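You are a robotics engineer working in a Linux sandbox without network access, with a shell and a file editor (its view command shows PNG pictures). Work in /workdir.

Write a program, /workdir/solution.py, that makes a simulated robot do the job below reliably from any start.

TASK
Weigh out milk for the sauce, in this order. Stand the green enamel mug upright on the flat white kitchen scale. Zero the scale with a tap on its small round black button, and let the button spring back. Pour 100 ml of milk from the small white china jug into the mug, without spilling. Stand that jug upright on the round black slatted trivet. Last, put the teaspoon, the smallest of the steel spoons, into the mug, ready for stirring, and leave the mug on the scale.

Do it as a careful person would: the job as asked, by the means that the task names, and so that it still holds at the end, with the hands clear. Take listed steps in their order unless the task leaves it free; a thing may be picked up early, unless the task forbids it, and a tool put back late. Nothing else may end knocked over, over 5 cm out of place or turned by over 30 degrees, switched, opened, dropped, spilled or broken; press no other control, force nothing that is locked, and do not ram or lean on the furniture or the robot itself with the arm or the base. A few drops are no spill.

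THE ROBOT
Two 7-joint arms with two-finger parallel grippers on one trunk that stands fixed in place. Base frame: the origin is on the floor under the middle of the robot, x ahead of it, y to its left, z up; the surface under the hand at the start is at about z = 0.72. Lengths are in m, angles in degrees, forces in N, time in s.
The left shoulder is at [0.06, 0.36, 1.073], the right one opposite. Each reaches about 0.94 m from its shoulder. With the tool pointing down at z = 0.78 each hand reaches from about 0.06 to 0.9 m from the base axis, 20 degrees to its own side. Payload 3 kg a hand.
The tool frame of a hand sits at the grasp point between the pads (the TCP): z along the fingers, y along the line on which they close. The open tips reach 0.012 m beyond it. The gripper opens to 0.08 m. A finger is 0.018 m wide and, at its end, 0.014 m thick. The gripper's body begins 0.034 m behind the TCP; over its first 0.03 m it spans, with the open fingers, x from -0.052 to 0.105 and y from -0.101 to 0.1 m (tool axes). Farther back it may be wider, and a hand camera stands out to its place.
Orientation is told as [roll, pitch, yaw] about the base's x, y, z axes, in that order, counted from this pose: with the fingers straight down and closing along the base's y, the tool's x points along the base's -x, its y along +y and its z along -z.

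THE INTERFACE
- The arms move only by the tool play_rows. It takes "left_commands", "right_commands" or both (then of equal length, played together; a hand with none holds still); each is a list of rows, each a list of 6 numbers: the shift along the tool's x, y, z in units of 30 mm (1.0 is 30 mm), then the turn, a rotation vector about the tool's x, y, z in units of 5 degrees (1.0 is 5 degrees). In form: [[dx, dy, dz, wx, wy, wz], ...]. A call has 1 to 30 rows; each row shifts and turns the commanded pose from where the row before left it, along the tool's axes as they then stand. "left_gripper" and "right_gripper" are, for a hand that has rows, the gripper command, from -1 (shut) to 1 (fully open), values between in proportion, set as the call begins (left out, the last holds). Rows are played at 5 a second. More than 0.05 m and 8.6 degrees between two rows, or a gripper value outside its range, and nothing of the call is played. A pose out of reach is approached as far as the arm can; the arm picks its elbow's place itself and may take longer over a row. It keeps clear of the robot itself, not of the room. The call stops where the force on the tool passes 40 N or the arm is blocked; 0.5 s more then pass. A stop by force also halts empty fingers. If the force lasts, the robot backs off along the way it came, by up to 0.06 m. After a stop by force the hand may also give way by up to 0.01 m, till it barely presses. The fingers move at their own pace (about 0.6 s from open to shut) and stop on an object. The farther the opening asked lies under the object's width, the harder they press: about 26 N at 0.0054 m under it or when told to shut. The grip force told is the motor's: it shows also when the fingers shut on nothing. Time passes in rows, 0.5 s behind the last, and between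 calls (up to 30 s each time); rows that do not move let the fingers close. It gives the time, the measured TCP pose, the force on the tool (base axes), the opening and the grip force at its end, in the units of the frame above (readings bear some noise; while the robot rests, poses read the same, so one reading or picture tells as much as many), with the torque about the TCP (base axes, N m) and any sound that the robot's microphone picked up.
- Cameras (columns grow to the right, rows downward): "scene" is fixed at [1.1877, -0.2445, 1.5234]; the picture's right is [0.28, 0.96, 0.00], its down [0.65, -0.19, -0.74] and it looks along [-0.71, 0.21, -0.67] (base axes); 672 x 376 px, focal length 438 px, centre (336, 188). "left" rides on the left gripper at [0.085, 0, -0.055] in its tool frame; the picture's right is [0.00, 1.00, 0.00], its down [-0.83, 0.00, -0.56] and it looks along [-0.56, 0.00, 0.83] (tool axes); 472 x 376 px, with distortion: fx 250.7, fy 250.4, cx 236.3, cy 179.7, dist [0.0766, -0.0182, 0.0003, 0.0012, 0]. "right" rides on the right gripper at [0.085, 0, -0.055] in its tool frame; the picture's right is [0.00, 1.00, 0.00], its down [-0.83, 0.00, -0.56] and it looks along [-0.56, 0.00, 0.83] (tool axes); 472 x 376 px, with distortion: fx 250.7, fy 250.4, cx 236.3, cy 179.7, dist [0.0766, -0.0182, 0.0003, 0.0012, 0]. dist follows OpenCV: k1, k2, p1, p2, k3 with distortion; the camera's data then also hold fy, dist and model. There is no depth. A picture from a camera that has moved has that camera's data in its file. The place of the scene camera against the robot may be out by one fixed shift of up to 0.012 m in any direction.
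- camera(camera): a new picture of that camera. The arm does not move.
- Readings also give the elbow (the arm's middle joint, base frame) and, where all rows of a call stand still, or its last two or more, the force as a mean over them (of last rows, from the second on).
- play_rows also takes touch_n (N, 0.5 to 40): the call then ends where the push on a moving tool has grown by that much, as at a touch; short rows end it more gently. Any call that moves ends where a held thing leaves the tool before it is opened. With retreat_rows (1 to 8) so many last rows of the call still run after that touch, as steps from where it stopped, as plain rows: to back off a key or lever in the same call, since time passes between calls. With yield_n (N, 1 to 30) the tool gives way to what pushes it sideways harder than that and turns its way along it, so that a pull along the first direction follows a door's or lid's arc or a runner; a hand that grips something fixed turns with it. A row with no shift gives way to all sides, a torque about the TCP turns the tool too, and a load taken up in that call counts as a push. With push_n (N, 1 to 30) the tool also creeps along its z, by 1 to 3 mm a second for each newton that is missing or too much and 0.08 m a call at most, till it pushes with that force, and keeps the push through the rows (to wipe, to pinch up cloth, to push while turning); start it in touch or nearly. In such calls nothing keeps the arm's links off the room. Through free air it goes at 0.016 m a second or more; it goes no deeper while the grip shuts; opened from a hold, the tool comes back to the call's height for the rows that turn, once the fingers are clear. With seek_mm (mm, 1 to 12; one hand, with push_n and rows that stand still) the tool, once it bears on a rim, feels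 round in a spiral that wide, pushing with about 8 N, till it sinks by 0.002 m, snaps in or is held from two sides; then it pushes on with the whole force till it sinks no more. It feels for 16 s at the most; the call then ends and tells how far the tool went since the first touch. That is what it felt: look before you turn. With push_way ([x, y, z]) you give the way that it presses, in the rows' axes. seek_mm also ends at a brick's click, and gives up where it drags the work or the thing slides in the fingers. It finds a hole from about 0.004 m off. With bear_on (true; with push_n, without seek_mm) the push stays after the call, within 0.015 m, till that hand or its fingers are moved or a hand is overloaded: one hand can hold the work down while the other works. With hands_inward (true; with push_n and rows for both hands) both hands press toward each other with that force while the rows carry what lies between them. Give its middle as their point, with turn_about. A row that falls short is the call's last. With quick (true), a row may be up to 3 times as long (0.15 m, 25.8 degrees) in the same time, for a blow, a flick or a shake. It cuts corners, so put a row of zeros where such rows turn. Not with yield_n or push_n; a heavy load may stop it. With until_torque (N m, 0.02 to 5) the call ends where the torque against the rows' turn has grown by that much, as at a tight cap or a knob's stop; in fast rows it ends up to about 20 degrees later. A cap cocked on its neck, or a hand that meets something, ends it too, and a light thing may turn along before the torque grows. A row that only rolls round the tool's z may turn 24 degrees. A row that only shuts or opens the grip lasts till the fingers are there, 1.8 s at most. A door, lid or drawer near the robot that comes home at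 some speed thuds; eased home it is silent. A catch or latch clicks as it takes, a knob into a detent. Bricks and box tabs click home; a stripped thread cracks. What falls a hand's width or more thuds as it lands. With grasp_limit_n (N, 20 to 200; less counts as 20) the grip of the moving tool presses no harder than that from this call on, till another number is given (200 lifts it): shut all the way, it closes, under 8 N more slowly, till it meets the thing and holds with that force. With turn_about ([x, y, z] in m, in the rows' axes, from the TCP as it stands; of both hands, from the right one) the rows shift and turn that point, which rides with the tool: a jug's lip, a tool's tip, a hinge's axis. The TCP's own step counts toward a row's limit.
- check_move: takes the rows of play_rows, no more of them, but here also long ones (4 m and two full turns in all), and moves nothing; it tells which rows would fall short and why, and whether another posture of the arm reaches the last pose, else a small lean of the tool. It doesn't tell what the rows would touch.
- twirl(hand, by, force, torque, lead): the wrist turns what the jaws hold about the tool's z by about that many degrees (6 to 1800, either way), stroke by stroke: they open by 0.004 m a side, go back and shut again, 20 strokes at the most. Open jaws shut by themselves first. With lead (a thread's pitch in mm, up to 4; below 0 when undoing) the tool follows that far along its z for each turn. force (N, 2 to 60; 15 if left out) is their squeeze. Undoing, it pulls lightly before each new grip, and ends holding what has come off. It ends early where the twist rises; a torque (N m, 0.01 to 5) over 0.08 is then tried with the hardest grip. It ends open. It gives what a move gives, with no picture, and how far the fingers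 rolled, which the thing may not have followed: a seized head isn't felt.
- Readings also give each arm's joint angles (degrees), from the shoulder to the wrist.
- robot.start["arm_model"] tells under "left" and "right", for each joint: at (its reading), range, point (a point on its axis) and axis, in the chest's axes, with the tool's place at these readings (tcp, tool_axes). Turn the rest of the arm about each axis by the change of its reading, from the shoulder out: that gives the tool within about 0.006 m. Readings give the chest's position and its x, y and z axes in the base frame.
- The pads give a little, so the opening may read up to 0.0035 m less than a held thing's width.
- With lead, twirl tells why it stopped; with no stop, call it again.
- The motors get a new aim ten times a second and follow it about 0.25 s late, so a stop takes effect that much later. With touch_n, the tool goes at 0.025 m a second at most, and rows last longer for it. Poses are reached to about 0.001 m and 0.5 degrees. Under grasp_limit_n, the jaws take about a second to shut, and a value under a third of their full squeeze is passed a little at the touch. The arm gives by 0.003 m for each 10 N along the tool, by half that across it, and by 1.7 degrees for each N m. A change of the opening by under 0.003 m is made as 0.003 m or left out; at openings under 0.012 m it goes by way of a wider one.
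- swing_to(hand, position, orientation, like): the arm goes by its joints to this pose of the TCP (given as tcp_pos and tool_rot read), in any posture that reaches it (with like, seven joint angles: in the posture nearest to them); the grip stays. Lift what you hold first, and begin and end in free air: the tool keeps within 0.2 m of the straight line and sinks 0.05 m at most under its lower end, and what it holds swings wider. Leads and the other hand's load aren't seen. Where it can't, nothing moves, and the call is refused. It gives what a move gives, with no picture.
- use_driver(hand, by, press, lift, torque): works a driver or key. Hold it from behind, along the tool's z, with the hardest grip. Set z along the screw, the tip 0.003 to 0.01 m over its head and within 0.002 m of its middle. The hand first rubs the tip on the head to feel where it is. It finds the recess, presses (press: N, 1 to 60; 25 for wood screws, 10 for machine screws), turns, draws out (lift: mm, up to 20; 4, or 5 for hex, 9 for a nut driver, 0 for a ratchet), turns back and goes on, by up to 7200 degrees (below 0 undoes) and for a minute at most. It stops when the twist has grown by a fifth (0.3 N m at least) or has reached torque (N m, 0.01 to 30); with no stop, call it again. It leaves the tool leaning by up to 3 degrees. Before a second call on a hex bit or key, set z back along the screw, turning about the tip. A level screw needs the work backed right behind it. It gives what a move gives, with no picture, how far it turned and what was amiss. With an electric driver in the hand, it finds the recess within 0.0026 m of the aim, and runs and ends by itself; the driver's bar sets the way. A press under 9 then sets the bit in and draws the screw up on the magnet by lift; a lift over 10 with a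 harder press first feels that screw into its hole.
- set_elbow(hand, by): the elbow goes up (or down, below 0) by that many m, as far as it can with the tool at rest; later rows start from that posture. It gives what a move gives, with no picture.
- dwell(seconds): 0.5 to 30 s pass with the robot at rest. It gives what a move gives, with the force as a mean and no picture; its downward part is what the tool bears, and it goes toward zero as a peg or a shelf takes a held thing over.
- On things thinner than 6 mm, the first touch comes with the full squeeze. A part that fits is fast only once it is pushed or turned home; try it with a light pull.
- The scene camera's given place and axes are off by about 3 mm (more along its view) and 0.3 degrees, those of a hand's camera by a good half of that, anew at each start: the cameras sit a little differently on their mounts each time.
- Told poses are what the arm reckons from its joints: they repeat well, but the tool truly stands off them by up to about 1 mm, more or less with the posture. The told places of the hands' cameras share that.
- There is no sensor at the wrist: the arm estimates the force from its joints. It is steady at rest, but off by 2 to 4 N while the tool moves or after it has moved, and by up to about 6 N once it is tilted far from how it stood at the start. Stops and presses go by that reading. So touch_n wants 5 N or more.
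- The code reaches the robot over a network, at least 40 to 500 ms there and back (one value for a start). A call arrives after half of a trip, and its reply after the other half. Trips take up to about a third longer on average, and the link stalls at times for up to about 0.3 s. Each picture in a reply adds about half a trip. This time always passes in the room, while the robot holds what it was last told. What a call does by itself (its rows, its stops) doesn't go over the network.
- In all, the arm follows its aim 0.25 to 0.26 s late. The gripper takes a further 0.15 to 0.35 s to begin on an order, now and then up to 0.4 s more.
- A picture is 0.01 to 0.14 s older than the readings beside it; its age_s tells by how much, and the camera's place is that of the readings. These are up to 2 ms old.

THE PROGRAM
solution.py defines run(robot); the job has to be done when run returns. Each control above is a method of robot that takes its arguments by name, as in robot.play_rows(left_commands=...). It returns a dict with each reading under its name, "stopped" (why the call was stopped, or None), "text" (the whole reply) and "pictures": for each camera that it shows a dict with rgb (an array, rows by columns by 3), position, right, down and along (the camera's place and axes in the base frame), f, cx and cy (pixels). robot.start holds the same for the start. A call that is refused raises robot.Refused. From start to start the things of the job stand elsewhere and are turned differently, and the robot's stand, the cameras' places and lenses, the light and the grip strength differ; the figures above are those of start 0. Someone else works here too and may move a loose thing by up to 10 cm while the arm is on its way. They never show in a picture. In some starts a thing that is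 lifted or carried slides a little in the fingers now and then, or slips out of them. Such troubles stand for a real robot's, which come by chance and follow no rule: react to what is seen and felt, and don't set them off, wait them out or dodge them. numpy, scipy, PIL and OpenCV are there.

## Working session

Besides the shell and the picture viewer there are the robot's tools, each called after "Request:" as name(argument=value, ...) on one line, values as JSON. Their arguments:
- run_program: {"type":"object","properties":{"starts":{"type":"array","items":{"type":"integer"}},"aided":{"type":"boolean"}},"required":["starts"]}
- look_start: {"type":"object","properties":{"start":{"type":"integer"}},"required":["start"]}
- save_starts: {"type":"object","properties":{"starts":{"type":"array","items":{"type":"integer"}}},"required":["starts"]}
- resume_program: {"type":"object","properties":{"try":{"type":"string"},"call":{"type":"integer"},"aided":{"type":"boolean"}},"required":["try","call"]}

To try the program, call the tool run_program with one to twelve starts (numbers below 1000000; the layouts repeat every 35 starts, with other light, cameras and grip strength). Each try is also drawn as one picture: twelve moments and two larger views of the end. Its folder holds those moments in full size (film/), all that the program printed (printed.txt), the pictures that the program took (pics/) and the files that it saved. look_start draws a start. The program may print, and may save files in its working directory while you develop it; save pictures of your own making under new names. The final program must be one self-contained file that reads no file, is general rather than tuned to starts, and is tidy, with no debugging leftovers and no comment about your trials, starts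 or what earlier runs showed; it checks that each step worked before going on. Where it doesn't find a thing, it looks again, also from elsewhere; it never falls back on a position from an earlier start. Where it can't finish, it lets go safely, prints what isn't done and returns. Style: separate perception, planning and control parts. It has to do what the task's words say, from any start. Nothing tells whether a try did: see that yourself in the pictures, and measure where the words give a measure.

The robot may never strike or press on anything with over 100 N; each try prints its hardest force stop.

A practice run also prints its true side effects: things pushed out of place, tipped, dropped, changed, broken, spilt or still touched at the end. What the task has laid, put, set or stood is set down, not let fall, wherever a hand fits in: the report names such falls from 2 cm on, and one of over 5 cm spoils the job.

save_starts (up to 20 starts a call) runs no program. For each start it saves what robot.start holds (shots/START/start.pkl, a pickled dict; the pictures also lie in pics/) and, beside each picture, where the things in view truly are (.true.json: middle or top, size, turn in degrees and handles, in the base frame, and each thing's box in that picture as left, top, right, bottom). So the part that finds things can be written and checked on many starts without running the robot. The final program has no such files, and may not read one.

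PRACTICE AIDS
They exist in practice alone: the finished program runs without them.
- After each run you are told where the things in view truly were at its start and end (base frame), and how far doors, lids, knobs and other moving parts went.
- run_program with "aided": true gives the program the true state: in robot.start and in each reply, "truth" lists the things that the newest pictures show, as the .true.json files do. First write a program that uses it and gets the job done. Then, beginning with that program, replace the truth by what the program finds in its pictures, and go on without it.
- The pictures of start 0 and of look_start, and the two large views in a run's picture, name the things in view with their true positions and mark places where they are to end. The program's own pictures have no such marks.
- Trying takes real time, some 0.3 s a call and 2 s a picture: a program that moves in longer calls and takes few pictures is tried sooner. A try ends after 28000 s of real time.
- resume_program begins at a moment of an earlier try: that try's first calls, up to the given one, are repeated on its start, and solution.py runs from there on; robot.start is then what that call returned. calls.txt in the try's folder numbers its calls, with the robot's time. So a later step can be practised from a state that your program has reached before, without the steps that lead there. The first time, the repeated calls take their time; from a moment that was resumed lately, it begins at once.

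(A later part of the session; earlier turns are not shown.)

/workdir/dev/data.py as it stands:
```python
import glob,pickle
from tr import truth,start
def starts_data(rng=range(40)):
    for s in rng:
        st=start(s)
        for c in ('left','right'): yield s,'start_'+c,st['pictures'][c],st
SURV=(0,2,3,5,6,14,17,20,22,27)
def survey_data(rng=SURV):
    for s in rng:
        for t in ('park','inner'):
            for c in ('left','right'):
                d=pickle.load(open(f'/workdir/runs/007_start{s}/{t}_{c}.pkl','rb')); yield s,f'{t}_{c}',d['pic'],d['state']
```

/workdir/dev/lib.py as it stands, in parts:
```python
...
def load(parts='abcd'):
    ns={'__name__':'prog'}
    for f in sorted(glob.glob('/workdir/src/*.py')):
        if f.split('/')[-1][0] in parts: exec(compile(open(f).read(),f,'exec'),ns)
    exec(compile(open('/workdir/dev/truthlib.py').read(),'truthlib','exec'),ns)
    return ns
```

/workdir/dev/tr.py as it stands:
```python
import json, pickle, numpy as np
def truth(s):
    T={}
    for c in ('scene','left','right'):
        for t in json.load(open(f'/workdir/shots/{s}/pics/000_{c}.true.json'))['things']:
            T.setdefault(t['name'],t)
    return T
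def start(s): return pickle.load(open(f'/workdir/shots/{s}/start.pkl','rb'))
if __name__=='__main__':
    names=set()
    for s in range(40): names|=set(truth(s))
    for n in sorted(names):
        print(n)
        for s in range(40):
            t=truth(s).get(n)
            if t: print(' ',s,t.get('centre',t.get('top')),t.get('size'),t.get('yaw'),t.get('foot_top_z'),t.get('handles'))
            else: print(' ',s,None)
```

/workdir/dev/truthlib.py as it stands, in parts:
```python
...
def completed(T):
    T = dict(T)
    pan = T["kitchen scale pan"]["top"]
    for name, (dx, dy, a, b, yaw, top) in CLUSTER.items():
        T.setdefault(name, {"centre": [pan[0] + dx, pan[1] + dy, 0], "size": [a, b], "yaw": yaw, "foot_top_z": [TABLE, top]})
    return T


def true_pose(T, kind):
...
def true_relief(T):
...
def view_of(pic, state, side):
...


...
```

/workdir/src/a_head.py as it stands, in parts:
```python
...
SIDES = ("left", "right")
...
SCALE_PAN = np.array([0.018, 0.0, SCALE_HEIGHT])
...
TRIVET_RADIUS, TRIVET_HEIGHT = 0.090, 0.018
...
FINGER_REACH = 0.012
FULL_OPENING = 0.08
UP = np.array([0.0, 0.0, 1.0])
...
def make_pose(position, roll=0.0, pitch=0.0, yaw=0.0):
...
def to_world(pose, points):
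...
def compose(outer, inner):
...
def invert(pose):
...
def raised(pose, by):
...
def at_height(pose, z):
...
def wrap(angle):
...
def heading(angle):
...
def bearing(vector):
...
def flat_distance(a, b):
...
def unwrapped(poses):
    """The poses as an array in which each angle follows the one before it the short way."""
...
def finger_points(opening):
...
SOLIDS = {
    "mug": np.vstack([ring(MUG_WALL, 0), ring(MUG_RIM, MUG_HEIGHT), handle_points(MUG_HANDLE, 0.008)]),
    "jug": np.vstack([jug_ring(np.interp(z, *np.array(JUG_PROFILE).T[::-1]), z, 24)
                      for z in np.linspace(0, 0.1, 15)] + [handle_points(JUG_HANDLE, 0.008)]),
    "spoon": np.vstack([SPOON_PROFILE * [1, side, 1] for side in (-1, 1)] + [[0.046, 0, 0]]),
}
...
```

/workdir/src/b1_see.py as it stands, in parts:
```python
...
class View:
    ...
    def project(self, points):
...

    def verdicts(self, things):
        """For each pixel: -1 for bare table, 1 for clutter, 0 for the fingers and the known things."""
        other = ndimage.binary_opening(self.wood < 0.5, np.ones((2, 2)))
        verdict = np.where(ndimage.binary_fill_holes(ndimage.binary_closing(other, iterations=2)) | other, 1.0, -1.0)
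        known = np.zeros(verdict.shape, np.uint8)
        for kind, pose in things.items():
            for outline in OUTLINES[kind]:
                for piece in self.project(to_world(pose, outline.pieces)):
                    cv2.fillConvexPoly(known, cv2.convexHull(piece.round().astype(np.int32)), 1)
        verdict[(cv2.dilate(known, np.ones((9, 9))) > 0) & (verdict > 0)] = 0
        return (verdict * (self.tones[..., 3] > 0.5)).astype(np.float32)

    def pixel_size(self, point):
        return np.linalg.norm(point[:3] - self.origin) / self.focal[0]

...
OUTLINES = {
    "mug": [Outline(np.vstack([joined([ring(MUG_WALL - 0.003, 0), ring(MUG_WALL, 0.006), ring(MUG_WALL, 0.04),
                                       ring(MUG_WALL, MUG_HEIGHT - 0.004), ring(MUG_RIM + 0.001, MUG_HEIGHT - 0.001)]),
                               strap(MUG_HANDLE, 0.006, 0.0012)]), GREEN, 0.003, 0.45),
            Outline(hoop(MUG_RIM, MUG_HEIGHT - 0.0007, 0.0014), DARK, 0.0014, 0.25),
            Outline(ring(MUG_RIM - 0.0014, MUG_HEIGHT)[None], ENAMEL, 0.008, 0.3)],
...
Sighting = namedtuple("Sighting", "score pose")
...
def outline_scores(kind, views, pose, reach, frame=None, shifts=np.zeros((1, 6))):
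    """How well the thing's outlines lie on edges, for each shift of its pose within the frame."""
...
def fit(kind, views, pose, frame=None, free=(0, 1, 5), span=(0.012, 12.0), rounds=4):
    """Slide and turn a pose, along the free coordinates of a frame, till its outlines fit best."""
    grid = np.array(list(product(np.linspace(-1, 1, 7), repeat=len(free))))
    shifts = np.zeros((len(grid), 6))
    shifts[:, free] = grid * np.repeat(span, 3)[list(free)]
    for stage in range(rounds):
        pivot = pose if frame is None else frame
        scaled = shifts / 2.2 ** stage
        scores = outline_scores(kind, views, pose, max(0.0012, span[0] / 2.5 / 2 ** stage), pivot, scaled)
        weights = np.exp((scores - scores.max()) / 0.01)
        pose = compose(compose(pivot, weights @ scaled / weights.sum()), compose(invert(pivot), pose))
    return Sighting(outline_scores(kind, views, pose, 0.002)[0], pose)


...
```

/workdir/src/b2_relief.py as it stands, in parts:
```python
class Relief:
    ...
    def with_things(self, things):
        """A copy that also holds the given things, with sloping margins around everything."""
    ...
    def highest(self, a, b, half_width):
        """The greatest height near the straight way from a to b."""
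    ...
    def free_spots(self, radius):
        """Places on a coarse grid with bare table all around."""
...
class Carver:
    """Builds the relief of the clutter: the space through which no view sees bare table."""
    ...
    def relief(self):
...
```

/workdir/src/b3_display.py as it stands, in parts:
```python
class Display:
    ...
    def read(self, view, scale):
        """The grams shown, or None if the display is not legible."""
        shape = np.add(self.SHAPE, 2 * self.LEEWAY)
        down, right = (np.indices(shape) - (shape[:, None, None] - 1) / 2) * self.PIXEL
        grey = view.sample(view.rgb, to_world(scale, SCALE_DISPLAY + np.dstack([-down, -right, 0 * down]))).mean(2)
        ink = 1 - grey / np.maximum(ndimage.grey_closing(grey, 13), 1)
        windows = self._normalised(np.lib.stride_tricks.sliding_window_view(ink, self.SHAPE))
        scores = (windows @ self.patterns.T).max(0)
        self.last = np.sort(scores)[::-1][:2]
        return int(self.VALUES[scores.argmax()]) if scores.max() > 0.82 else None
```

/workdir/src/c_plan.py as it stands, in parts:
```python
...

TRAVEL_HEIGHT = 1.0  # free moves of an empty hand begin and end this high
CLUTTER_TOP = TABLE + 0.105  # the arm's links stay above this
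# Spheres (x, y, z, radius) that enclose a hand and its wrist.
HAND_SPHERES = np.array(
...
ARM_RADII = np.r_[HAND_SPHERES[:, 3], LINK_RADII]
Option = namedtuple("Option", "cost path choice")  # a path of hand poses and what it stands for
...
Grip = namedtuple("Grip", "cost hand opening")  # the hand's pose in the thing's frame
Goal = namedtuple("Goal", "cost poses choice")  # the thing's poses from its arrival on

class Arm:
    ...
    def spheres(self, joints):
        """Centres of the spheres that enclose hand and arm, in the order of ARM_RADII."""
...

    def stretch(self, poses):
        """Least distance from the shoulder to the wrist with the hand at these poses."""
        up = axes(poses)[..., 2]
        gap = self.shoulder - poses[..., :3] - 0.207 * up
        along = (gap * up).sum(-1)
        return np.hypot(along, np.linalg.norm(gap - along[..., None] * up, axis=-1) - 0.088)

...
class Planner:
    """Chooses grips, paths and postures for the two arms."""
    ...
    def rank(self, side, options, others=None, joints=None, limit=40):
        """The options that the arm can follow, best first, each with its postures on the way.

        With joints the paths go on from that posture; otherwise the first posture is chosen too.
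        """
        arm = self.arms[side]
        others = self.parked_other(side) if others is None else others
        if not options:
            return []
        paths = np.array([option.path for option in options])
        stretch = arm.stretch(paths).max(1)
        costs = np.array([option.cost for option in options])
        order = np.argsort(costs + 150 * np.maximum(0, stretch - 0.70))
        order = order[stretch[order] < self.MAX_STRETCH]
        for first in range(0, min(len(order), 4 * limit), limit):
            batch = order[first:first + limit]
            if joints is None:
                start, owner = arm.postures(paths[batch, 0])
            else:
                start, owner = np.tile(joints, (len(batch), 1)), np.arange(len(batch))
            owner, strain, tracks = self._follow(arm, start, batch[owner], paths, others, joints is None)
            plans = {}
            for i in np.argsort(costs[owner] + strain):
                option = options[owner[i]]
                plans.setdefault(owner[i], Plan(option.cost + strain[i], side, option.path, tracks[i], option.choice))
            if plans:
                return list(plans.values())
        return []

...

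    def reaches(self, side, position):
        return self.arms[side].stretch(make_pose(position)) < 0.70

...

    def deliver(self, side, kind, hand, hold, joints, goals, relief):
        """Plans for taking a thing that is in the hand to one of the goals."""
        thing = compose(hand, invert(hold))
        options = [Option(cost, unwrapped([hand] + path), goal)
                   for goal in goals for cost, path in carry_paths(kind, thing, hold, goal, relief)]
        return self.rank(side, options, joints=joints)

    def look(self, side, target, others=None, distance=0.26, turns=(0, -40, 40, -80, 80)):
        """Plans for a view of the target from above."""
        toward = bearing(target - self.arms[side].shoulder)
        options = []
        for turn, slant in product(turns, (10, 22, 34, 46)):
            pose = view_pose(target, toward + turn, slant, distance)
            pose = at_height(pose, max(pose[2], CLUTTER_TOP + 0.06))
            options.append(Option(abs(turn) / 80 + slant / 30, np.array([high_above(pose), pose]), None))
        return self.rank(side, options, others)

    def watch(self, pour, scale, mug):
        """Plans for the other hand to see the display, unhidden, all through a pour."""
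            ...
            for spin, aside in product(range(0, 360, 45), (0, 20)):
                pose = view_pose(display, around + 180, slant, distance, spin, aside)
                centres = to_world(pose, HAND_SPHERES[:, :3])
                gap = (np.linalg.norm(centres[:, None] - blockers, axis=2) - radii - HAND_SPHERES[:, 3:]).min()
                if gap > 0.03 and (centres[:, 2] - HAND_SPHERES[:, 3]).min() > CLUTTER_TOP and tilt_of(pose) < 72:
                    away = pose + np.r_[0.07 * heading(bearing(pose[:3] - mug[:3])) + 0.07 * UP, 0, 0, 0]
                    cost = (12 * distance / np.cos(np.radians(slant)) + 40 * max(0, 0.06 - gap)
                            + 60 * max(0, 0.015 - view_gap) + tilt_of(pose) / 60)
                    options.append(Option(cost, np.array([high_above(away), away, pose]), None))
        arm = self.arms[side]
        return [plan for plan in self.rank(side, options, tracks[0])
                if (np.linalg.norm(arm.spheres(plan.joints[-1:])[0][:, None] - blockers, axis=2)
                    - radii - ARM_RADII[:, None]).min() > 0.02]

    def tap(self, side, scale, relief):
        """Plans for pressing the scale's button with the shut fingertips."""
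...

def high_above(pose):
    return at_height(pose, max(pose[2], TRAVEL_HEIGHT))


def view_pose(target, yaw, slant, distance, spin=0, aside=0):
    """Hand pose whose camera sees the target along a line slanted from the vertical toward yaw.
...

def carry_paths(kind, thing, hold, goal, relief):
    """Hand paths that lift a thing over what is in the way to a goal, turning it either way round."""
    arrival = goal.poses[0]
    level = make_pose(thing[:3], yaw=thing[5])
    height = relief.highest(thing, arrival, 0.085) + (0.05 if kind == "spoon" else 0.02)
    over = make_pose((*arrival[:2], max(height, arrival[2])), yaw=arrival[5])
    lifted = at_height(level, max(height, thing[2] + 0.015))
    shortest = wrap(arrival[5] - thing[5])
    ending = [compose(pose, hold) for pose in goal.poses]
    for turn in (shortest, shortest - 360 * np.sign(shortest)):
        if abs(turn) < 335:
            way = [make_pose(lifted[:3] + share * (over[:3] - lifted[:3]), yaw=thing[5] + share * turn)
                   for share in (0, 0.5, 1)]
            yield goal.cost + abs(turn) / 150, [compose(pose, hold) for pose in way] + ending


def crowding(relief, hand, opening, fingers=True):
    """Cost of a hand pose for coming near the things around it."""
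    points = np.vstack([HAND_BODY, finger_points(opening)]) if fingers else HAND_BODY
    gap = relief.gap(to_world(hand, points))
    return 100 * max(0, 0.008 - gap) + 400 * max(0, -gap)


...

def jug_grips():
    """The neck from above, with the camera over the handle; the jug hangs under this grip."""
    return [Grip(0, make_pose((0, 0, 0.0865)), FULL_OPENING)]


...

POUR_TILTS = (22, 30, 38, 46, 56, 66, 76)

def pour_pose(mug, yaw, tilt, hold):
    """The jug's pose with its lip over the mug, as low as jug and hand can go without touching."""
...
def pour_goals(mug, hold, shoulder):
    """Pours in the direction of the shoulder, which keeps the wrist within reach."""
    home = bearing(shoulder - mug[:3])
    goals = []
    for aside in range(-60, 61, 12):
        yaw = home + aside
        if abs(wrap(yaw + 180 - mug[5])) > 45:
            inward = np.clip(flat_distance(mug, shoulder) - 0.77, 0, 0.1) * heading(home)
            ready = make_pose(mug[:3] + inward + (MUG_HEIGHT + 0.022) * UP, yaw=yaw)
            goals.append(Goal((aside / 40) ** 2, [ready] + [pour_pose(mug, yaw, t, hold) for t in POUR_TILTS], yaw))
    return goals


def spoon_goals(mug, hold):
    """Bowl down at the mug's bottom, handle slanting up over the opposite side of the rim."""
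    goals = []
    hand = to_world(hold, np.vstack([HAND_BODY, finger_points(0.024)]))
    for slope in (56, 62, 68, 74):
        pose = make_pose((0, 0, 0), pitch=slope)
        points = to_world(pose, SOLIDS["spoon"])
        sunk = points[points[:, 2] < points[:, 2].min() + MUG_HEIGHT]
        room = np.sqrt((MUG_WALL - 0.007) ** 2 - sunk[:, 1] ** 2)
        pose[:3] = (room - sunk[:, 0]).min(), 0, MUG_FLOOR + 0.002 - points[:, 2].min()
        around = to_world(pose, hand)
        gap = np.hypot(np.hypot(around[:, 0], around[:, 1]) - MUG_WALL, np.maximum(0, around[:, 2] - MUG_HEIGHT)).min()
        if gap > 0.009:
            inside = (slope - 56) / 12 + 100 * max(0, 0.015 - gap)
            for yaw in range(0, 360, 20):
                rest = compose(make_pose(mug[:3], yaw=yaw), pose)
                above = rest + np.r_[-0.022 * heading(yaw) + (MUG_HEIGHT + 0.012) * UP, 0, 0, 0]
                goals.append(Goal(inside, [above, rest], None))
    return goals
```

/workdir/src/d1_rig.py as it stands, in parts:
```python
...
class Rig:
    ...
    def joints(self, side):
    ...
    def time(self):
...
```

View /workdir/view/a.png

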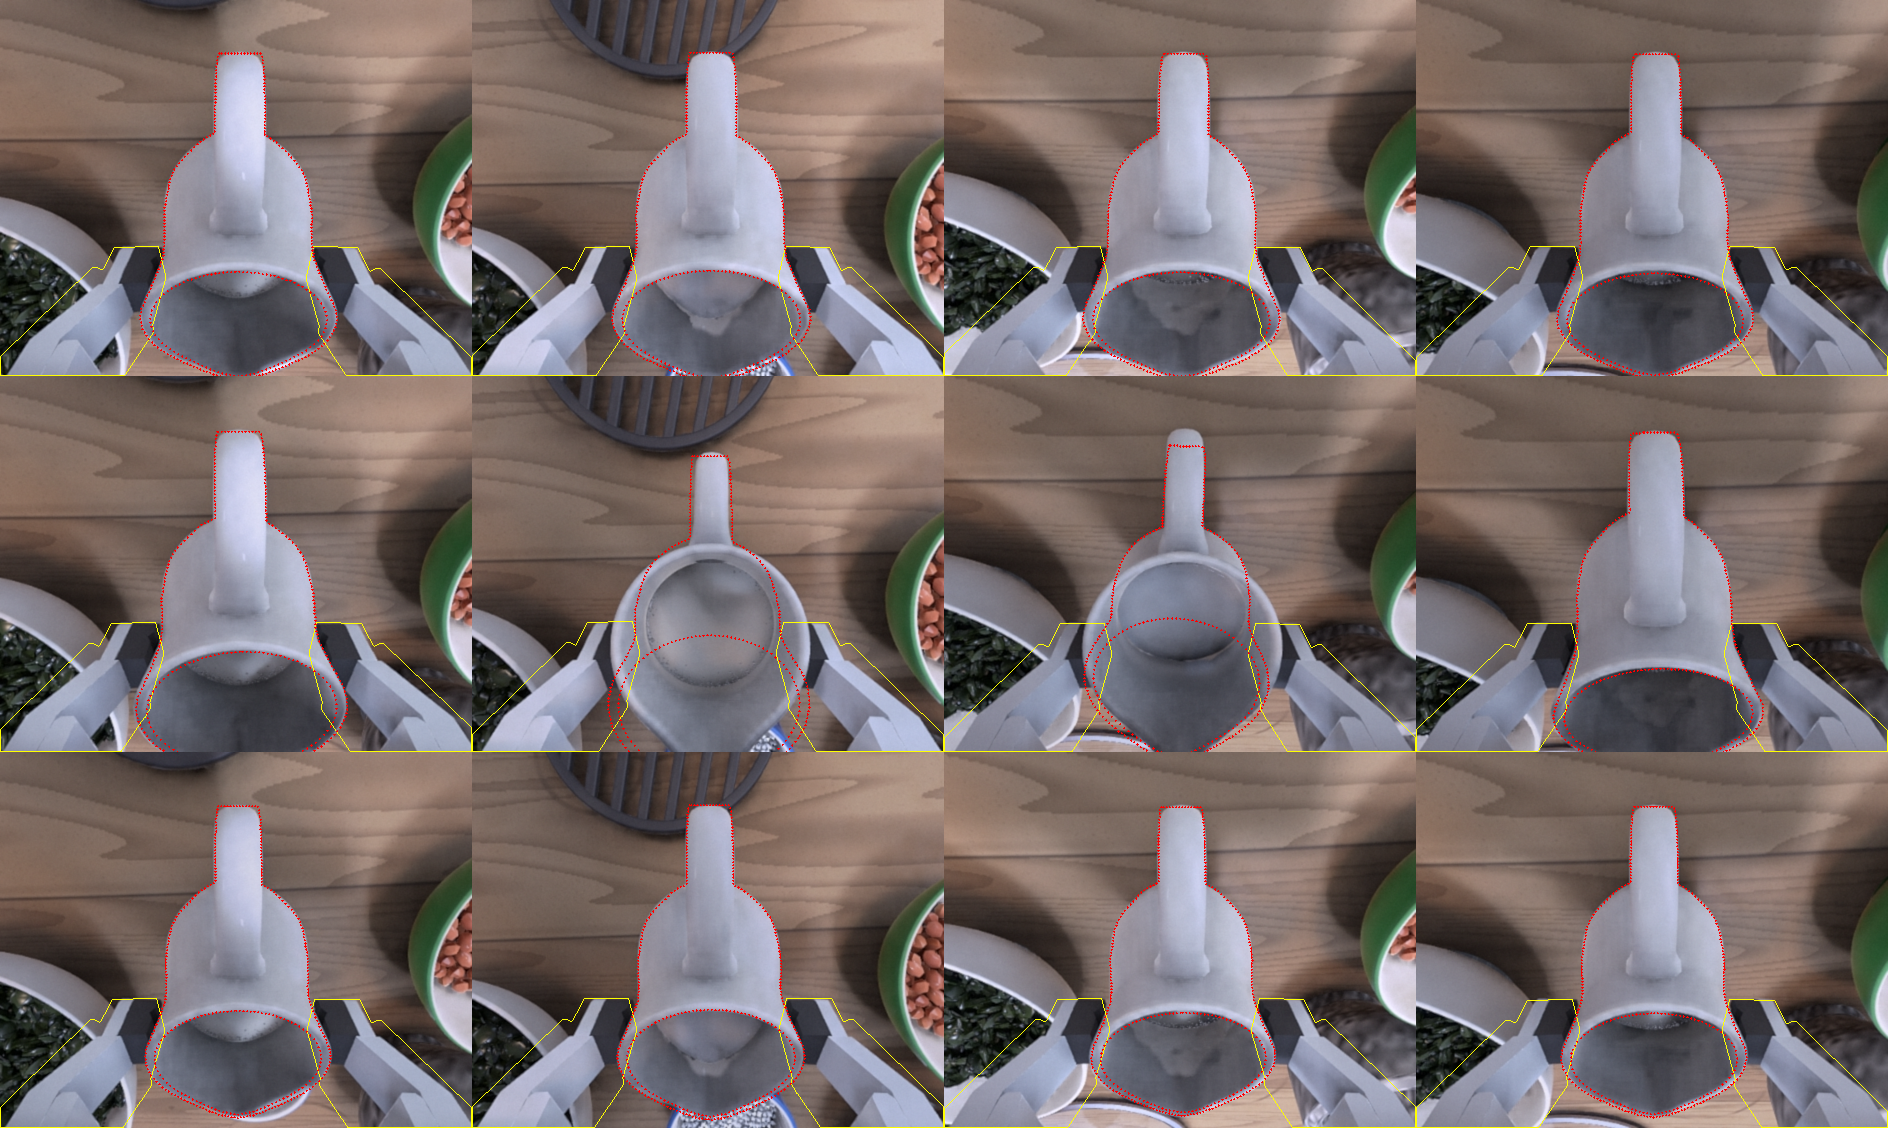

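```bash
cd /workdir; python - <<'EOF'
p='src/b1_see.py'; s=open(p).read()
old=s[s.index("    def verdicts(self, things):"):s.index("    def pixel_size(self, point):")]
new='''    def silhouette(self, things):
        """Mask of the pixels that the things cover, with a margin."""
        mask = np.zeros(self.wood.shape, np.uint8)
        for kind, pose in things.items():
            for piece in self.project(to_world(pose, OUTLINES[kind][0].pieces)):
                cv2.fillConvexPoly(mask, cv2.convexHull(piece.round().astype(np.int32)), 1)
        return cv2.dilate(mask, np.ones((9, 9))) > 0

    def hide(self, things):
        """Leave what these things cover out of all further look-ups."""
        self.tones[self.silhouette(things), 3] = 0

    def verdicts(self, things):
        """For each pixel: -1 for bare table, 1 for clutter, 0 for the fingers and the known things."""
        other = ndimage.binary_opening(self.wood < 0.5, np.ones((2, 2)))
        other |= ndimage.binary_fill_holes(ndimage.binary_closing(other, iterations=2))
        return (np.where(other, ~self.silhouette(things), -1) * (self.tones[..., 3] > 0.5)).astype(np.float32)

'''
s=s.replace(old,new)
s=s.replace('''    def silhouette(self, things):
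        """Mask of the pixels that the things cover, with a margin."""
        mask = np.zeros(self.wood.shape, np.uint8)
        for kind, pose in things.items():
            for piece in self.project(to_world(pose, OUTLINES[kind][0].pieces)):
                cv2.fillConvexPoly(mask, cv2.convexHull(piece.round().astype(np.int32)), 1)
''','''    def silhouette(self, things):
        """Mask of the pixels that the things cover, with a margin."""
        mask = np.zeros(self.wood.shape, np.uint8)
        for kind, pose in things.items():
            for outline in OUTLINES[kind]:
                for piece in self.project(to_world(pose, outline.pieces)):
                    cv2.fillConvexPoly(mask, cv2.convexHull(piece.round().astype(np.int32)), 1)
''')
s=s.replace('''    grid = np.array(list(product(np.linspace(-1, 1, 7), repeat=len(free))))
''','''    free = free[:2] if kind == "trivet" else free
    grid = np.array(list(product(np.linspace(-1, 1, 7), repeat=len(free))))
''')
s+='''

def fit_hold(kind, view, hand, hold):
    """The hand's pose in the frame of the thing it holds, which may have slid or swung between the pads."""
    expected = compose(hand, invert(hold))
    best = Sighting(outline_scores(kind, [view], expected, 0.002)[0] + 0.06, expected)
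    for swing in (0, -16, 16):
        start = compose(compose(hand, make_pose((0, 0, 0), pitch=swing)), invert(hold))
        best = max(best, fit(kind, [view], start, hand, (0, 2, 4), (0.009, 12.0), 5), key=lambda s: s.score)
    return Sighting(best.score, compose(invert(best.pose), hand))
'''
open(p,'w').write(s)

p='src/b3_display.py'; s=open(p).read()
s=s.replace("        self.last = np.sort(scores)[::-1][:2]\n","").replace("scores.max() > 0.82","scores.max() > 0.85")
open(p,'w').write(s)

p='src/c_plan.py'; s=open(p).read()
s=s.replace('''TRAVEL_HEIGHT = 1.0  # free moves of an empty hand begin and end this high
''','''TRAVEL_HEIGHT = 1.0  # free moves of an empty hand begin and end this high
HOVER = 0.10  # the height over its aim from which a hand takes a close look
''')
s=s.replace('''    def stretch(self, poses):''','''    def entry(self, pose):
        """Where a path to the pose begins: high above it, at an easy distance from the shoulder."""
        distance = flat_distance(pose, self.shoulder)
        outward = (np.clip(distance, 0.38, 0.74) - distance) * heading(bearing(pose[:3] - self.shoulder))
        return at_height(pose, max(pose[2], TRAVEL_HEIGHT)) + np.r_[outward, 0, 0, 0]

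    def stretch(self, poses):''')
s=s.replace("for first in range(0, min(len(order), 4 * limit), limit):","for first in range(0, min(len(order), 8 * limit), limit):")
old=s[s.index("    def reaches(self, side, position):"):s.index("    def deliver(self")]
new='''    def can_swing(self, side, start, end, others):
        """Whether the straight way between two postures stays high and clear of the other arm."""
        arm = self.arms[side]
        centres = arm.spheres(np.linspace(start, end, 15))
        gaps = np.linalg.norm(centres[:, :, None] - others, axis=3) - ARM_RADII[:, None] - ARM_RADII
        lowest = (centres[..., 2] - ARM_RADII).min(1)
        return (gaps.min() > 0.01 and lowest.min() > min(CLUTTER_TOP + 0.08, lowest[[0, -1]].min() - 0.01)
                and (np.abs(centres[..., 1]) + ARM_RADII).max() < 0.76)

    def hauls(self, kind, thing, grips, goals, relief):
        """Plans, for either arm, for taking a thing from where it lies to one of the goals."""
        plans = []
        for side, arm in self.arms.items():
            options = []
            for grip in grips:
                grasp = compose(thing, grip.hand)
                if arm.stretch(grasp) < self.MAX_STRETCH:
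                    approach = [arm.entry(grasp), raised(grasp, HOVER), grasp]
                    options += [Option(grip.cost + cost, unwrapped(approach + path), grip)
                                for goal in goals(side, grip.hand)
                                for cost, path in carry_paths(kind, thing, grip.hand, goal, relief)]
            plans += self.rank(side, options)
        return sorted(plans, key=lambda plan: plan.cost)

    def stopovers(self, onward, thing, relief):
        """Goals on the bare table from which the onward plans exist, each at the cost of those."""
        def remoteness(spot):
            return flat_distance(spot, thing) + 3 * max(flat_distance(spot, arm.shoulder) for arm in self.arms.values())

        spots, goals = [], []
        for spot in sorted(relief.free_spots(0.085), key=remoteness):
            if len(spots) < 4 and len(goals) < 8 and all(flat_distance(spot, other) > 0.1 for other in spots):
                spots.append(spot)
                for yaw in range(0, 360, 60):
                    goals += [standing_goal(spot, yaw, plan.cost) for plan in onward(make_pose(spot, yaw=yaw))[:1]]
        return goals

'''
s=s.replace(old,new)
s=s.replace("np.array([high_above(pose), pose])","np.array([self.arms[side].entry(pose), pose])")
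s=s.replace("np.array([high_above(away), away, pose])","np.array([self.arms[side].entry(away), away, pose])")
s=s.replace('''def high_above(pose):
    return at_height(pose, max(pose[2], TRAVEL_HEIGHT))


''','')
old=s[s.index("def carry_paths("):s.index("def crowding(")]
new='''def carry_paths(kind, thing, hold, goal, relief):
    """Hand paths that lift a thing over what is in the way to a goal, turning it either way round."""
    arrival = goal.poses[0]
    floor = relief.highest(thing, arrival, 0.11 if kind == "spoon" else 0.085) + 0.02
    shortest = wrap(arrival[5] - thing[5])
    ending = [compose(pose, hold) for pose in goal.poses]
    for turn in (shortest, shortest - 360 * np.sign(shortest)):
        if abs(turn) < 335:
            way = []
            for share in (0, 0.5, 1):
                pose = make_pose(thing[:3] + share * (arrival[:3] - thing[:3]), 0, share * arrival[4], thing[5] + share * turn)
                way.append(compose(raised(pose, max(0, floor - to_world(pose, SOLIDS[kind])[:, 2].min())), hold))
            yield goal.cost + abs(turn) / 150, way + ending


'''
s=s.replace(old,new)
old=s[s.index("def jug_grips():"):s.index("POUR_TILTS =")]
new='''def jug_grips(jug, relief):
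    """The neck from above, with the camera over the handle; the jug hangs under this grip."""
    return [Grip(0, make_pose((0, 0, 0.0865)), FULL_OPENING)]


def spoon_grips(spoon, relief, places=(-0.046,)):
    """Pinches of the spoon's handle at the given places, with the fingertips just off the table."""
    grips = []
    for x, lean, facing, roll in product(places, (0, 10, 20, 30), (0, 180), (0, -8, 8)):
        hand = make_pose((x, 0, 0), roll, -lean * np.cos(np.radians(facing)), facing)
        tips = to_world(hand, finger_points(0.008))
        hand[0] -= FINGER_REACH * np.sin(np.radians(lean))
        hand[2] = 0.0005 - tips[:, 2].min()
        cost = abs(lean - 15) / 25 + abs(roll) / 5 + 20 * abs(x - places[0]) + 0.8 * (facing == 0)
        grips.append(Grip(cost + crowding(relief, compose(spoon, hand), 0.03, False), hand, 0.03))
    return sorted(grips, key=lambda grip: grip.cost)[:8]


def any_spoon_grips(spoon, relief):
    return spoon_grips(spoon, relief, (-0.02, -0.046, 0.0, 0.014))


# The grips that serve the job, and those that will do for shifting a thing on the table.
GRIPS = {"mug": (mug_grips, mug_grips), "jug": (jug_grips, jug_grips), "spoon": (spoon_grips, any_spoon_grips)}


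def standing_goal(position, yaw, cost=0.0):
    return Goal(cost, [make_pose(position + 0.025 * UP, yaw=yaw), make_pose(position, yaw=yaw)])


def mug_goals(scale):
    """On the pan, with the handle away from the button and from the side where the jug will be."""
    return [standing_goal(to_world(scale, SCALE_PAN - [0.008, 0, 0]), scale[5] + turn, abs(turn - 120) / 60)
            for turn in (105, 120, 135)]


def trivet_goals(trivet):
    return [standing_goal(trivet[:3] + TRIVET_HEIGHT * UP, yaw) for yaw in range(0, 360, 20)]


'''
s=s.replace(old,new)
s=s.replace('Goal = namedtuple("Goal", "cost poses choice")','Goal = namedtuple("Goal", "cost poses")')
s=s.replace("[pour_pose(mug, yaw, t, hold) for t in POUR_TILTS], yaw))","[pour_pose(mug, yaw, t, hold) for t in POUR_TILTS]))")
s=s.replace("goals.append(Goal(inside, [above, rest], None))\n    return goals","goals.append(Goal(inside, [above, rest]))\n    return goals[:36]")
open(p,'w').write(s)
EOF
cat > dev/t_plan.py <<'EOF'
import sys,time; from lib import load
globals().update(load('abc'))
from data import *
np.set_printoptions(precision=3,suppress=True,linewidth=200)
def best(ps): return min(ps,key=lambda p:p.cost) if ps else None
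def desc(p): return 'NONE' if p is None else f'{p.side[0]}{p.cost:.1f}'
def both(ps): return '/'.join(desc(best([p for p in ps if p.side==sd])) for sd in SIDES)
for s in map(int,sys.argv[2:]):
    T=completed(truth(s)); st=start(s); t0=time.time()
    P=Planner(st); th={k:true_pose(T,k) for k in TRUE_NAMES}
    if th['scale'] is None: continue
    if sys.argv[1]=='c': base=Carver([view_of(pic,x,tag.split('_')[1]) for _,tag,pic,x in list(starts_data([s]))+list(survey_data([s]))],th).relief()
    else: base=true_relief(T)
    def rel(*ex): return base.with_things({k:v for k,v in th.items() if k not in ex})
    out=[s,th['scale'][:2]]
    def fetch(kind,goals):
        r=rel(kind); on=lambda pose:P.hauls(kind,pose,GRIPS[kind][0](pose,r),goals,r)
        ps=on(th[kind]); out.extend([kind,both(ps)])
        if not ps or ps[0].cost>7:
            t=time.time(); st=P.stopovers(on,th[kind],r); p2=P.hauls(kind,th[kind],GRIPS[kind][1](th[kind],r),lambda sd,h:st,r)
            out.append(f'(stop {len(st)} {both(p2)} {time.time()-t:.0f}s)')
            if p2 and (not ps or p2[0].cost+2<ps[0].cost):
                ps=on(compose(p2[0].path[-1],invert(p2[0].choice.hand))); out.append(both(ps))
        return ps
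    p=fetch('mug',lambda sd,h:mug_goals(th['scale']))[0]
    th['mug']=compose(p.path[-1],invert(p.choice.hand))
    r=rel(); ps=sum([P.tap(sd,th['scale'],r) for sd in SIDES],[]); out+=['tap',both(ps),best(ps).path[-1][3:]]
    pl=fetch('jug',lambda sd,h:pour_goals(th['mug'],h,P.arms[sd].shoulder)); r=rel('jug')
    for sd in SIDES:
      for p in [p for p in pl if p.side==sd][:3]:
        w=best(P.watch(p,th['scale'],th['mug']))
        out.append('w'+desc(w))
        if w:
            i=-len(POUR_TILTS)-1
            d=best(P.deliver(sd,'jug',p.path[i],p.choice.hand,p.joints[i],trivet_goals(th['trivet']),r))
            out.append('t'+desc(d)); break
    th['jug']=raised(th['trivet'],TRIVET_HEIGHT)
    ps=fetch('spoon',lambda sd,h:spoon_goals(th['mug'],h))
    if ps: out+=[ps[0].choice.hand[3:],round(compose(ps[0].path[-1],invert(ps[0].choice.hand))[4])]
    print(*out,f'{time.time()-t0:.0f}s',flush=True)
EOF
cd dev; export OMP_NUM_THREADS=1; (python t_plan.py t $(seq 0 17) > /tmp/a.txt 2>&1 &  python t_plan.py t $(seq 18 34) > /tmp/b.txt 2>&1; wait); cat /tmp/a.txt /tmp/b.txt
```

```text
0 [0.775 0.095] mug l0.5/r2.3 tap l0.8/r0.8 [-11.   0.  50.] jug l1.9/NONE wr5.5 tNONE spoon l0.7/NONE [  0.  20. 180.] 56 3s
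1 [0.625 0.095] mug l0.8/r0.5 tap l0.8/r0.6 [-11.   0.  50.] jug l0.6/r0.6 wr5.6 tNONE wl5.4 tr4.0 spoon l3.2/r3.2 [  0.  -0. 180.] 74 5s
2 [0.725 0.145] mug l0.0/r1.8 tap l0.8/r0.8 [-11.   0.   0.] jug l7.3/NONE (stop 12 l7.4/r1.2 5s) l0.4/NONE wr5.6 tl2.8 spoon l0.6/r2.2 [  0.  20. 180.] 56 10s
3 [0.825 0.045] mug l2.5/NONE tap l0.9/r0.8 [-11.   0.  50.] jug NONE/NONE (stop 0 NONE/NONE 1s) spoon l2.7/NONE [  0.  -0. 180.] 74 4s
4 [0.625 0.145] mug l0.2/r0.2 tap l0.8/r0.6 [-11.   0.  50.] jug l0.5/r0.7 wr5.6 tNONE wl5.5 tr2.3 spoon l2.9/NONE [  0.  30. 180.] 56 4s
5 [0.625 0.145] mug l0.3/r0.2 tap l0.8/r0.6 [-11.   0.  50.] jug l0.7/r0.7 wr5.6 tNONE wl5.5 tr3.5 spoon l20.1/NONE (stop 12 l20.6/NONE 16s) [ -8.  30. 180.] 56 21s
6 [0.625 0.195] mug l6.3/r1.1 tap l0.8/r0.8 [-11.   0.  60.] jug l2.0/r1.3 wr6.0 tl0.2 wl5.6 tr3.2 spoon NONE/NONE (stop 12 NONE/NONE 18s) 23s
7 [0.625 0.145] mug l0.4/r0.3 tap l0.8/r0.6 [-11.   0.  50.] jug l1.0/r1.4 wr5.6 tNONE wl5.5 tr9.1 spoon l10.1/r1.6 [  0.  30. 180.] 56 6s
8 [0.825 0.045] mug l1.7/NONE tap l0.9/r0.8 [-11.   0.  50.] jug NONE/NONE (stop 0 NONE/NONE 1s) spoon l0.7/NONE [  0.  20. 180.] 56 4s
9 [0.725 0.045] mug l0.3/r0.3 tap l0.8/r0.6 [-11.   0.  20.] jug l1.8/r1.7 wr5.3 tNONE wl4.8 tr3.7 spoon l0.6/r1.2 [  0.  20. 180.] 56 6s
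10 [0.625 0.145] mug l0.7/r0.7 tap l0.8/r0.6 [-11.   0.  50.] jug l1.3/r2.4 wr5.6 tl0.3 wl5.5 tr1.5 spoon l1.7/NONE [  0.  30. 180.] 56 5s
11 [0.625 0.095] mug l1.0/r1.1 tap l0.8/r0.6 [-11.   0.  50.] jug l2.4/NONE wr5.6 tl1.2 spoon l5.9/r7.0 [  0.  30. 180.] 56 4s
12 [0.675 0.095] mug l0.3/r0.3 tap l0.8/r0.7 [-11.   0.  50.] jug l0.7/r0.7 wr5.6 tNONE wl5.1 tr2.6 spoon l8.0/NONE (stop 12 l4.7/NONE 17s) l0.7/r1.1 [  0.  20. 180.] 56 24s
13 [0.625 0.145] mug l0.5/r2.2 tap l0.8/r0.6 [-11.   0.  50.] jug l2.0/r1.9 wr5.6 tl0.3 wl5.5 tr4.1 spoon l0.7/r1.1 [  0.  20. 180.] 56 6s
14 [0.625 0.195] mug l0.5/r0.4 tap l0.8/r0.7 [-11.   0.  50.] jug l2.4/r1.5 wr6.0 tNONE wl5.6 tr2.3 spoon l6.7/NONE [ -8.  -0. 180.] 68 4s
15 [0.675 0.195] mug l3.7/r2.6 tap l0.7/r0.8 [-11.   0.   0.] jug l1.1/NONE wr5.6 tNONE spoon NONE/NONE (stop 12 l9.9/r4.7 17s) l0.6/r2.0 [  0.  20. 180.] 56 24s
16 [0.675 0.095] mug l0.2/r0.5 tap l0.8/r0.7 [-11.   0.  50.] jug l1.1/r1.7 wr5.6 tNONE wl5.3 tr1.2 spoon l5.4/NONE [  0.  30. 180.] 56 5s
17 [0.625 0.095] mug l1.1/r1.1 tap l0.8/r0.6 [-11.   0.  50.] jug l1.1/r4.0 wr5.6 tNONE wl5.4 tr1.0 spoon NONE/NONE (stop 12 l9.4/NONE 17s) l0.6/r1.0 [  0.  20. 180.] 56 24s
18 [0.675 0.145] mug l0.8/r0.9 tap l0.8/r0.7 [-11.   0.  50.] jug l1.2/r3.0 wr5.6 tl1.7 wl5.4 tr4.8 spoon l9.9/NONE (stop 12 l6.2/NONE 18s) l0.7/r1.3 [  0.  20. 180.] 56 24s
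19 [0.725 0.145] mug l0.4/r2.0 tap l0.8/r0.8 [-11.   0.   0.] jug l0.6/NONE wr5.6 tNONE spoon l0.7/NONE [  0.  20. 180.] 56 4s
20 [0.775 0.095] mug l0.3/r2.1 tap l0.8/r0.8 [-11.   0.  50.] jug NONE/NONE (stop 12 NONE/r1.0 5s) l0.4/NONE wr5.5 tNONE spoon l0.6/NONE [  0.  20. 180.] 56 9s
21 [0.625 0.195] mug l1.0/r1.2 tap l0.8/r0.7 [-11.   0.  50.] jug l1.7/r1.3 wr6.0 tl0.2 wl5.6 tNONE spoon l7.1/NONE (stop 12 l2.9/NONE 17s) l0.7/r1.7 [  0.  20. 180.] 56 22s
22 [0.625 0.095] mug l1.4/r0.8 tap l0.8/r0.6 [-11.   0.  50.] jug l1.3/r3.4 wr5.6 tNONE wl5.4 tr4.7 spoon l9.2/r13.6 (stop 12 l1.2/NONE 16s) l0.6/r1.1 [  0.  20. 180.] 56 23s
23 [0.625 0.195] mug l0.2/r0.3 tap l0.8/r0.7 [-11.   0.  50.] jug l1.7/r2.1 wr5.6 tNONE wl5.6 tr4.0 spoon NONE/NONE (stop 12 l8.8/NONE 16s) l0.7/r1.3 [  0.  20. 180.] 56 23s
24 [0.625 0.195] mug l1.5/r1.0 tap l0.8/r0.7 [-11.   0.  50.] jug l0.8/r1.1 wr5.6 tl0.4 wl5.6 tr1.5 spoon l0.7/r2.5 [  0.  20. 180.] 56 5s
25 [0.625 0.195] mug l1.0/r1.2 tap l0.8/r0.7 [-11.   0.  50.] jug l1.8/r7.3 wr5.6 tl6.8 wl5.6 tNONE spoon NONE/NONE (stop 12 NONE/NONE 18s) 24s
26 [0.625 0.145] mug l0.3/r0.4 tap l0.8/r0.6 [-11.   0.  50.] jug l1.1/r4.8 wr5.6 tl4.8 wl5.5 tr4.7 spoon l0.7/r0.9 [  0.  20. 180.] 56 5s
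27 [0.825 0.145] mug l0.7/NONE tap l0.7/r2.3 [-11.   0.   0.] jug l0.9/NONE wr5.6 tNONE spoon l0.6/NONE [  0.  20. 180.] 56 3s
28 [0.625 0.145] mug l1.1/r1.1 tap l0.8/r0.6 [-11.   0.  50.] jug l7.4/r1.5 wr5.6 tNONE wl5.5 tr8.3 spoon l8.0/NONE (stop 12 l6.9/NONE 17s) [  0.  20. 180.] 56 21s
29 [0.625 0.195] mug l1.0/r3.1 tap l0.8/r0.7 [-11.   0.  50.] jug l1.2/r3.0 wr5.6 tl0.3 wl5.2 tr6.8 spoon NONE/r11.1 (stop 12 NONE/r6.2 18s) l0.7/r1.3 [  0.  20. 180.] 56 25s
30 [0.675 0.145] mug l1.1/r1.3 tap l0.8/r0.7 [-11.   0.  50.] jug l0.8/r0.9 wr5.6 tl0.3 wl5.1 tr6.8 spoon l1.0/NONE [  0.  20. 180.] 56 5s
31 [0.675 0.145] mug l0.2/r0.4 tap l0.8/r0.7 [-11.   0.  50.] jug l0.5/r0.6 wr5.6 tNONE wl5.2 tr0.7 spoon NONE/NONE (stop 12 NONE/NONE 18s) 24s
32 [0.625 0.145] mug l1.3/r1.0 tap l0.8/r0.6 [-11.   0.  50.] jug l1.6/r9.0 wr5.6 tNONE wl5.2 tr8.8 spoon l0.6/r1.1 [  0.  20. 180.] 56 5s
33 [0.725 0.145] mug l1.1/r3.3 tap l0.8/r0.8 [-11.   0.   0.] jug l0.7/NONE wr5.6 tNONE spoon l6.3/NONE [  0.  20. 180.] 56 3s
34 [0.675 0.195] mug l0.8/r4.0 tap l0.7/r0.8 [-11.   0.   0.] jug l1.2/NONE wr5.6 tNONE spoon l2.5/NONE [  0.  30. 180.] 56 3s
```

```bash
cd /workdir/dev; cat > t_sp.py <<'EOF'
import sys,time; from lib import load
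globals().update(load('abc'))
from data import *
np.set_printoptions(precision=3,suppress=True,linewidth=200)
for s in (5,6,12,15,17,23,25,29,31):
    T=completed(truth(s)); st=start(s)
    P=Planner(st); th={k:true_pose(T,k) for k in TRUE_NAMES}; base=true_relief(T)
    r=base.with_things({'scale':th['scale']}); sp=th['spoon']; print(s,sp,flat_distance(sp,P.arms['left'].shoulder),flat_distance(sp,P.arms['right'].shoulder))
    for side in SIDES:
      arm=P.arms[side]; opts=[]
      for x,lean,facing,roll in product((-0.046,0.014),(-20,-10,0,10,20,30),(0,180),(0,-8,8,-16,16)):
        hand=make_pose((x,0,0),roll,-lean*np.cos(np.radians(facing)),facing); tips=to_world(hand,finger_points(0.008)); hand[2]=0.0005-tips[:,2].min()
        g=compose(sp,hand); opts.append(Option(crowding(r,g,0.03,False),np.array([arm.entry(g),raised(g,0.1),g]),(x,lean,facing,roll)))
      pl=P.rank(side,opts,limit=200)
      print('  ',side,[(round(p.cost,1),p.choice) for p in pl[:4]])
      if pl: print('     ',np.degrees(pl[0].joints).round())
for s in (3,):
    T=completed(truth(s)); st=start(s); P=Planner(st); th={k:true_pose(T,k) for k in TRUE_NAMES}
    mug=mug_goals(th['scale'])[1].poses[-1]; hold=jug_grips(0,0)[0].hand
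    for side in SIDES:
        arm=P.arms[side]
        for g in pour_goals(mug,hold,arm.shoulder)[2:9]:
            path=unwrapped([compose(p,hold) for p in g.poses]); pl=P.rank(side,[Option(0,path,None)])
            print(side,round(g.poses[0][5]),arm.stretch(path),[round(p.cost,1) for p in pl])
print(np.degrees(arm.low),np.degrees(arm.high))
EOF
OMP_NUM_THREADS=1 python t_sp.py 2>&1 | sed 's/np.float64//g'
```

```text
5 [  0.462   0.369   0.72    0.      0.    -93.   ] 0.4018963547980997 0.8322215330066869
   left [((5.1), (0.014, -20, 0, 16)), ((10.0), (0.014, -10, 0, 16)), ((10.5), (0.014, -20, 0, 8)), ((11.9), (0.014, -20, 180, -16))]
      [[-131.   34.  136.  157.  -61.   51.  -46.]
 [-126.   -9.  124.  155.  -80.   11.  -19.]
 [-146.  -32.  147.  140. -119.    5.   31.]]
   right [((10.3), (0.014, -10, 180, -16)), ((10.3), (0.014, -10, 0, 16)), ((12.3), (0.014, -20, 180, -16)), ((12.8), (0.014, -20, 180, -8))]
      [[ 57.  30.   7.  91. -20.  45. -11.]
 [ 59.  60.   5.  63. -21.  42. -11.]
 [ 60.  74.   3.  54. -22.  38. -10.]]
6 [ 0.274  0.546  0.72   0.     0.    74.   ] 0.2835075521251595 0.9310845053549114
   left [((0.1), (0.014, -20, 180, -16)), ((0.2), (0.014, -20, 0, 16)), ((0.2), (0.014, -20, 180, -8)), ((0.2), (0.014, -20, 0, 0))]
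      [[  62.   30. -108.  136.   20.   81. -171.]
 [  51.   24.  -85.  157.   28.   52. -171.]
 [  16.   33.  -45.  152.   42.   39. -179.]]
   right []
12 [ 0.426  0.4    0.72   0.     0.    -5.   ] 0.3680387660451002 0.8436218994976363
   left [((0.0), (0.014, -10, 0, 16)), ((0.0), (0.014, -10, 0, 8)), ((0.0), (0.014, -10, 0, 0)), ((0.0), (0.014, 0, 0, -16))]
      [[  7. -19.  -6. 149. -21.  61.   7.]
 [  5.   5.  -7. 153. -31.  34.  19.]
 [  6.  25. -10. 148. -41.  20.  30.]]
   right [((2.8), (-0.046, 10, 180, -16)), ((2.8), (-0.046, 10, 0, 16)), ((4.8), (-0.046, 0, 0, 16)), ((4.9), (-0.046, 0, 180, -16))]
      [[  61.   29.    8.   94.  -13.   39. -100.]
 [  64.   61.    6.   63.  -14.   38. -100.]
 [  65.   75.    5.   53.  -15.   35. -100.]]
15 [ 0.326  0.473  0.72   0.     0.    82.   ] 0.28913806390719293 0.8745655035501915
   left [((0.1), (0.014, -20, 0, 16)), ((0.2), (0.014, -20, 180, -16)), ((0.3), (0.014, -20, 0, 8)), ((0.5), (0.014, -10, 0, 16))]
      [[  74.   31. -108.  135.   29.   85.   26.]
 [  64.   26.  -85.  156.   39.   57.   21.]
 [  32.   35.  -48.  150.   54.   46.   11.]]
   right [((3.7), (-0.046, 20, 0, 0)), ((3.7), (-0.046, 20, 180, 0)), ((5.2), (-0.046, 20, 180, 8)), ((5.2), (-0.046, 20, 0, -8))]
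      [[ 56.  30.  17.  96.  -7.  37.  -7.]
 [ 63.  62.  13.  64. -11.  35.  -7.]
 [ 64.  75.  12.  54. -11.  32.  -8.]]
17 [ 0.375  0.417  0.72   0.     0.    -7.   ] 0.32017498295775704 0.8385750621810787
   left [((0.0), (0.014, -20, 0, 8)), ((0.0), (0.014, -20, 0, 16)), ((0.0), (0.014, -20, 0, 0)), ((0.0), (0.014, -20, 0, -8))]
      [[  2. -13.  -6. 142. -14.  70.  -5.]
 [  1.   2.  -6. 156. -18.  41.   2.]
 [  1.  22.  -8. 152. -23.  25.   7.]]
   right [((3.6), (-0.046, 10, 180, -16)), ((3.7), (-0.046, 10, 0, 16)), ((4.3), (-0.046, 0, 0, 16)), ((4.4), (-0.046, 0, 180, -16))]
      [[ 55.  31.  20.  93. -24.  42. -88.]
 [ 62.  62.  15.  62. -28.  41. -88.]
 [ 64.  76.  13.  52. -29.  38. -88.]]
23 [0.378 0.458 0.72  0.    0.    5.   ] 0.3327876349866383 0.8777309439685945
   left [((0.0), (0.014, -20, 0, 16)), ((0.0), (0.014, -20, 0, 8)), ((0.0), (0.014, -20, 0, 0)), ((0.0), (0.014, -20, 0, -8))]
      [[ -0. -13.  -8. 142. -20.  71.   4.]
 [ -1.   4. -10. 153. -25.  44.  13.]
 [ -1.  24. -11. 149. -30.  29.  19.]]
   right []
25 [0.288 0.536 0.72  0.    0.    0.   ] 0.2880076153715384 0.9246374057499513
   left [((0.1), (0.014, -20, 0, -16)), ((0.2), (0.014, -20, 0, -8)), ((0.3), (0.014, -10, 180, 16)), ((0.4), (0.014, -20, 180, 16))]
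      [[ 14. -13. -49. 136.  -7.  78. -27.]
 [ 16.   1. -53. 157.   3.  48. -37.]
 [ 10.  28. -37. 151.  37.  38. -61.]]
   right []
29 [ 0.284  0.442  0.72   0.     0.    23.   ] 0.23853720883753124 0.8326944217418537
   left [((2.4), (0.014, -20, 0, -16)), ((2.7), (0.014, -20, 0, -8)), ((2.9), (0.014, -20, 0, 0)), ((3.1), (0.014, -20, 0, 8))]
      [[  73.   42. -108.  137.   45.   92.  -36.]
 [  77.   42.  -93.  163.   62.   70.  -49.]
 [  49.   42.  -59.  157.   78.   58.  -59.]]
   right [((1.5), (-0.046, 10, 180, -16)), ((1.6), (-0.046, 10, 0, 16)), ((2.2), (-0.046, 0, 180, -16)), ((2.3), (-0.046, 0, 0, 16))]
      [[  52.   32.   29.   94.  -20.   40. -116.]
 [  61.   58.   22.   73.  -27.   34. -115.]
 [  63.   70.   19.   66.  -28.   29. -115.]]
31 [0.318 0.446 0.72  0.    0.    1.   ] 0.2719849865562436 0.8463185665646241
   left [((0.2), (0.014, -20, 0, -16)), ((0.5), (0.014, -20, 0, -8)), ((0.8), (0.014, -20, 0, 0)), ((1.2), (0.014, -20, 0, 8))]
      [[-102.  -37.   74.  135.   35.   88.  -47.]
 [-105.  -34.   92.  157.   50.   63.  -56.]
 [-133.  -40.  126.  152.   64.   52.  -64.]]
   right [((6.4), (-0.046, 10, 180, -16)), ((6.5), (-0.046, 10, 0, 16))]
      [[ 41.  38.  44.  92. -42.  47. -83.]
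 [ 57.  68.  34.  58. -48.  47. -86.]
 [ 61.  81.  31.  47. -49.  43. -87.]]
left 122 [0.685 0.725 0.713 0.705 0.696 0.686 0.679 0.672] []
left 134 [0.685 0.723 0.71  0.702 0.693 0.684 0.678 0.671] []
left 146 [0.685 0.722 0.708 0.7   0.692 0.685 0.683 0.68 ] []
left 158 [0.685 0.721 0.708 0.7   0.692 0.687 0.688 0.696] []
left 170 [0.685 0.722 0.708 0.7   0.692 0.685 0.683 0.68 ] []
left 182 [0.685 0.723 0.71  0.702 0.693 0.684 0.678 0.671] []
left 194 [0.685 0.725 0.713 0.705 0.696 0.686 0.679 0.672] []
right -188 [0.689 0.764 0.751 0.743 0.734 0.724 0.716 0.709] []
right -176 [0.689 0.761 0.748 0.74  0.731 0.721 0.715 0.708] []
right -164 [0.689 0.76  0.746 0.738 0.73  0.722 0.72  0.717] []
right -152 [0.689 0.759 0.746 0.738 0.729 0.724 0.725 0.732] []
right -140 [0.689 0.76  0.746 0.738 0.73  0.722 0.72  0.717] []
right -128 [0.689 0.761 0.748 0.74  0.731 0.721 0.715 0.708] []
right -116 [0.689 0.764 0.751 0.743 0.734 0.724 0.716 0.709] []
[-164.  -99. -164.    6. -164.  -33. -209.] [164.  99. 164. 174. 164. 179. 119.]
```

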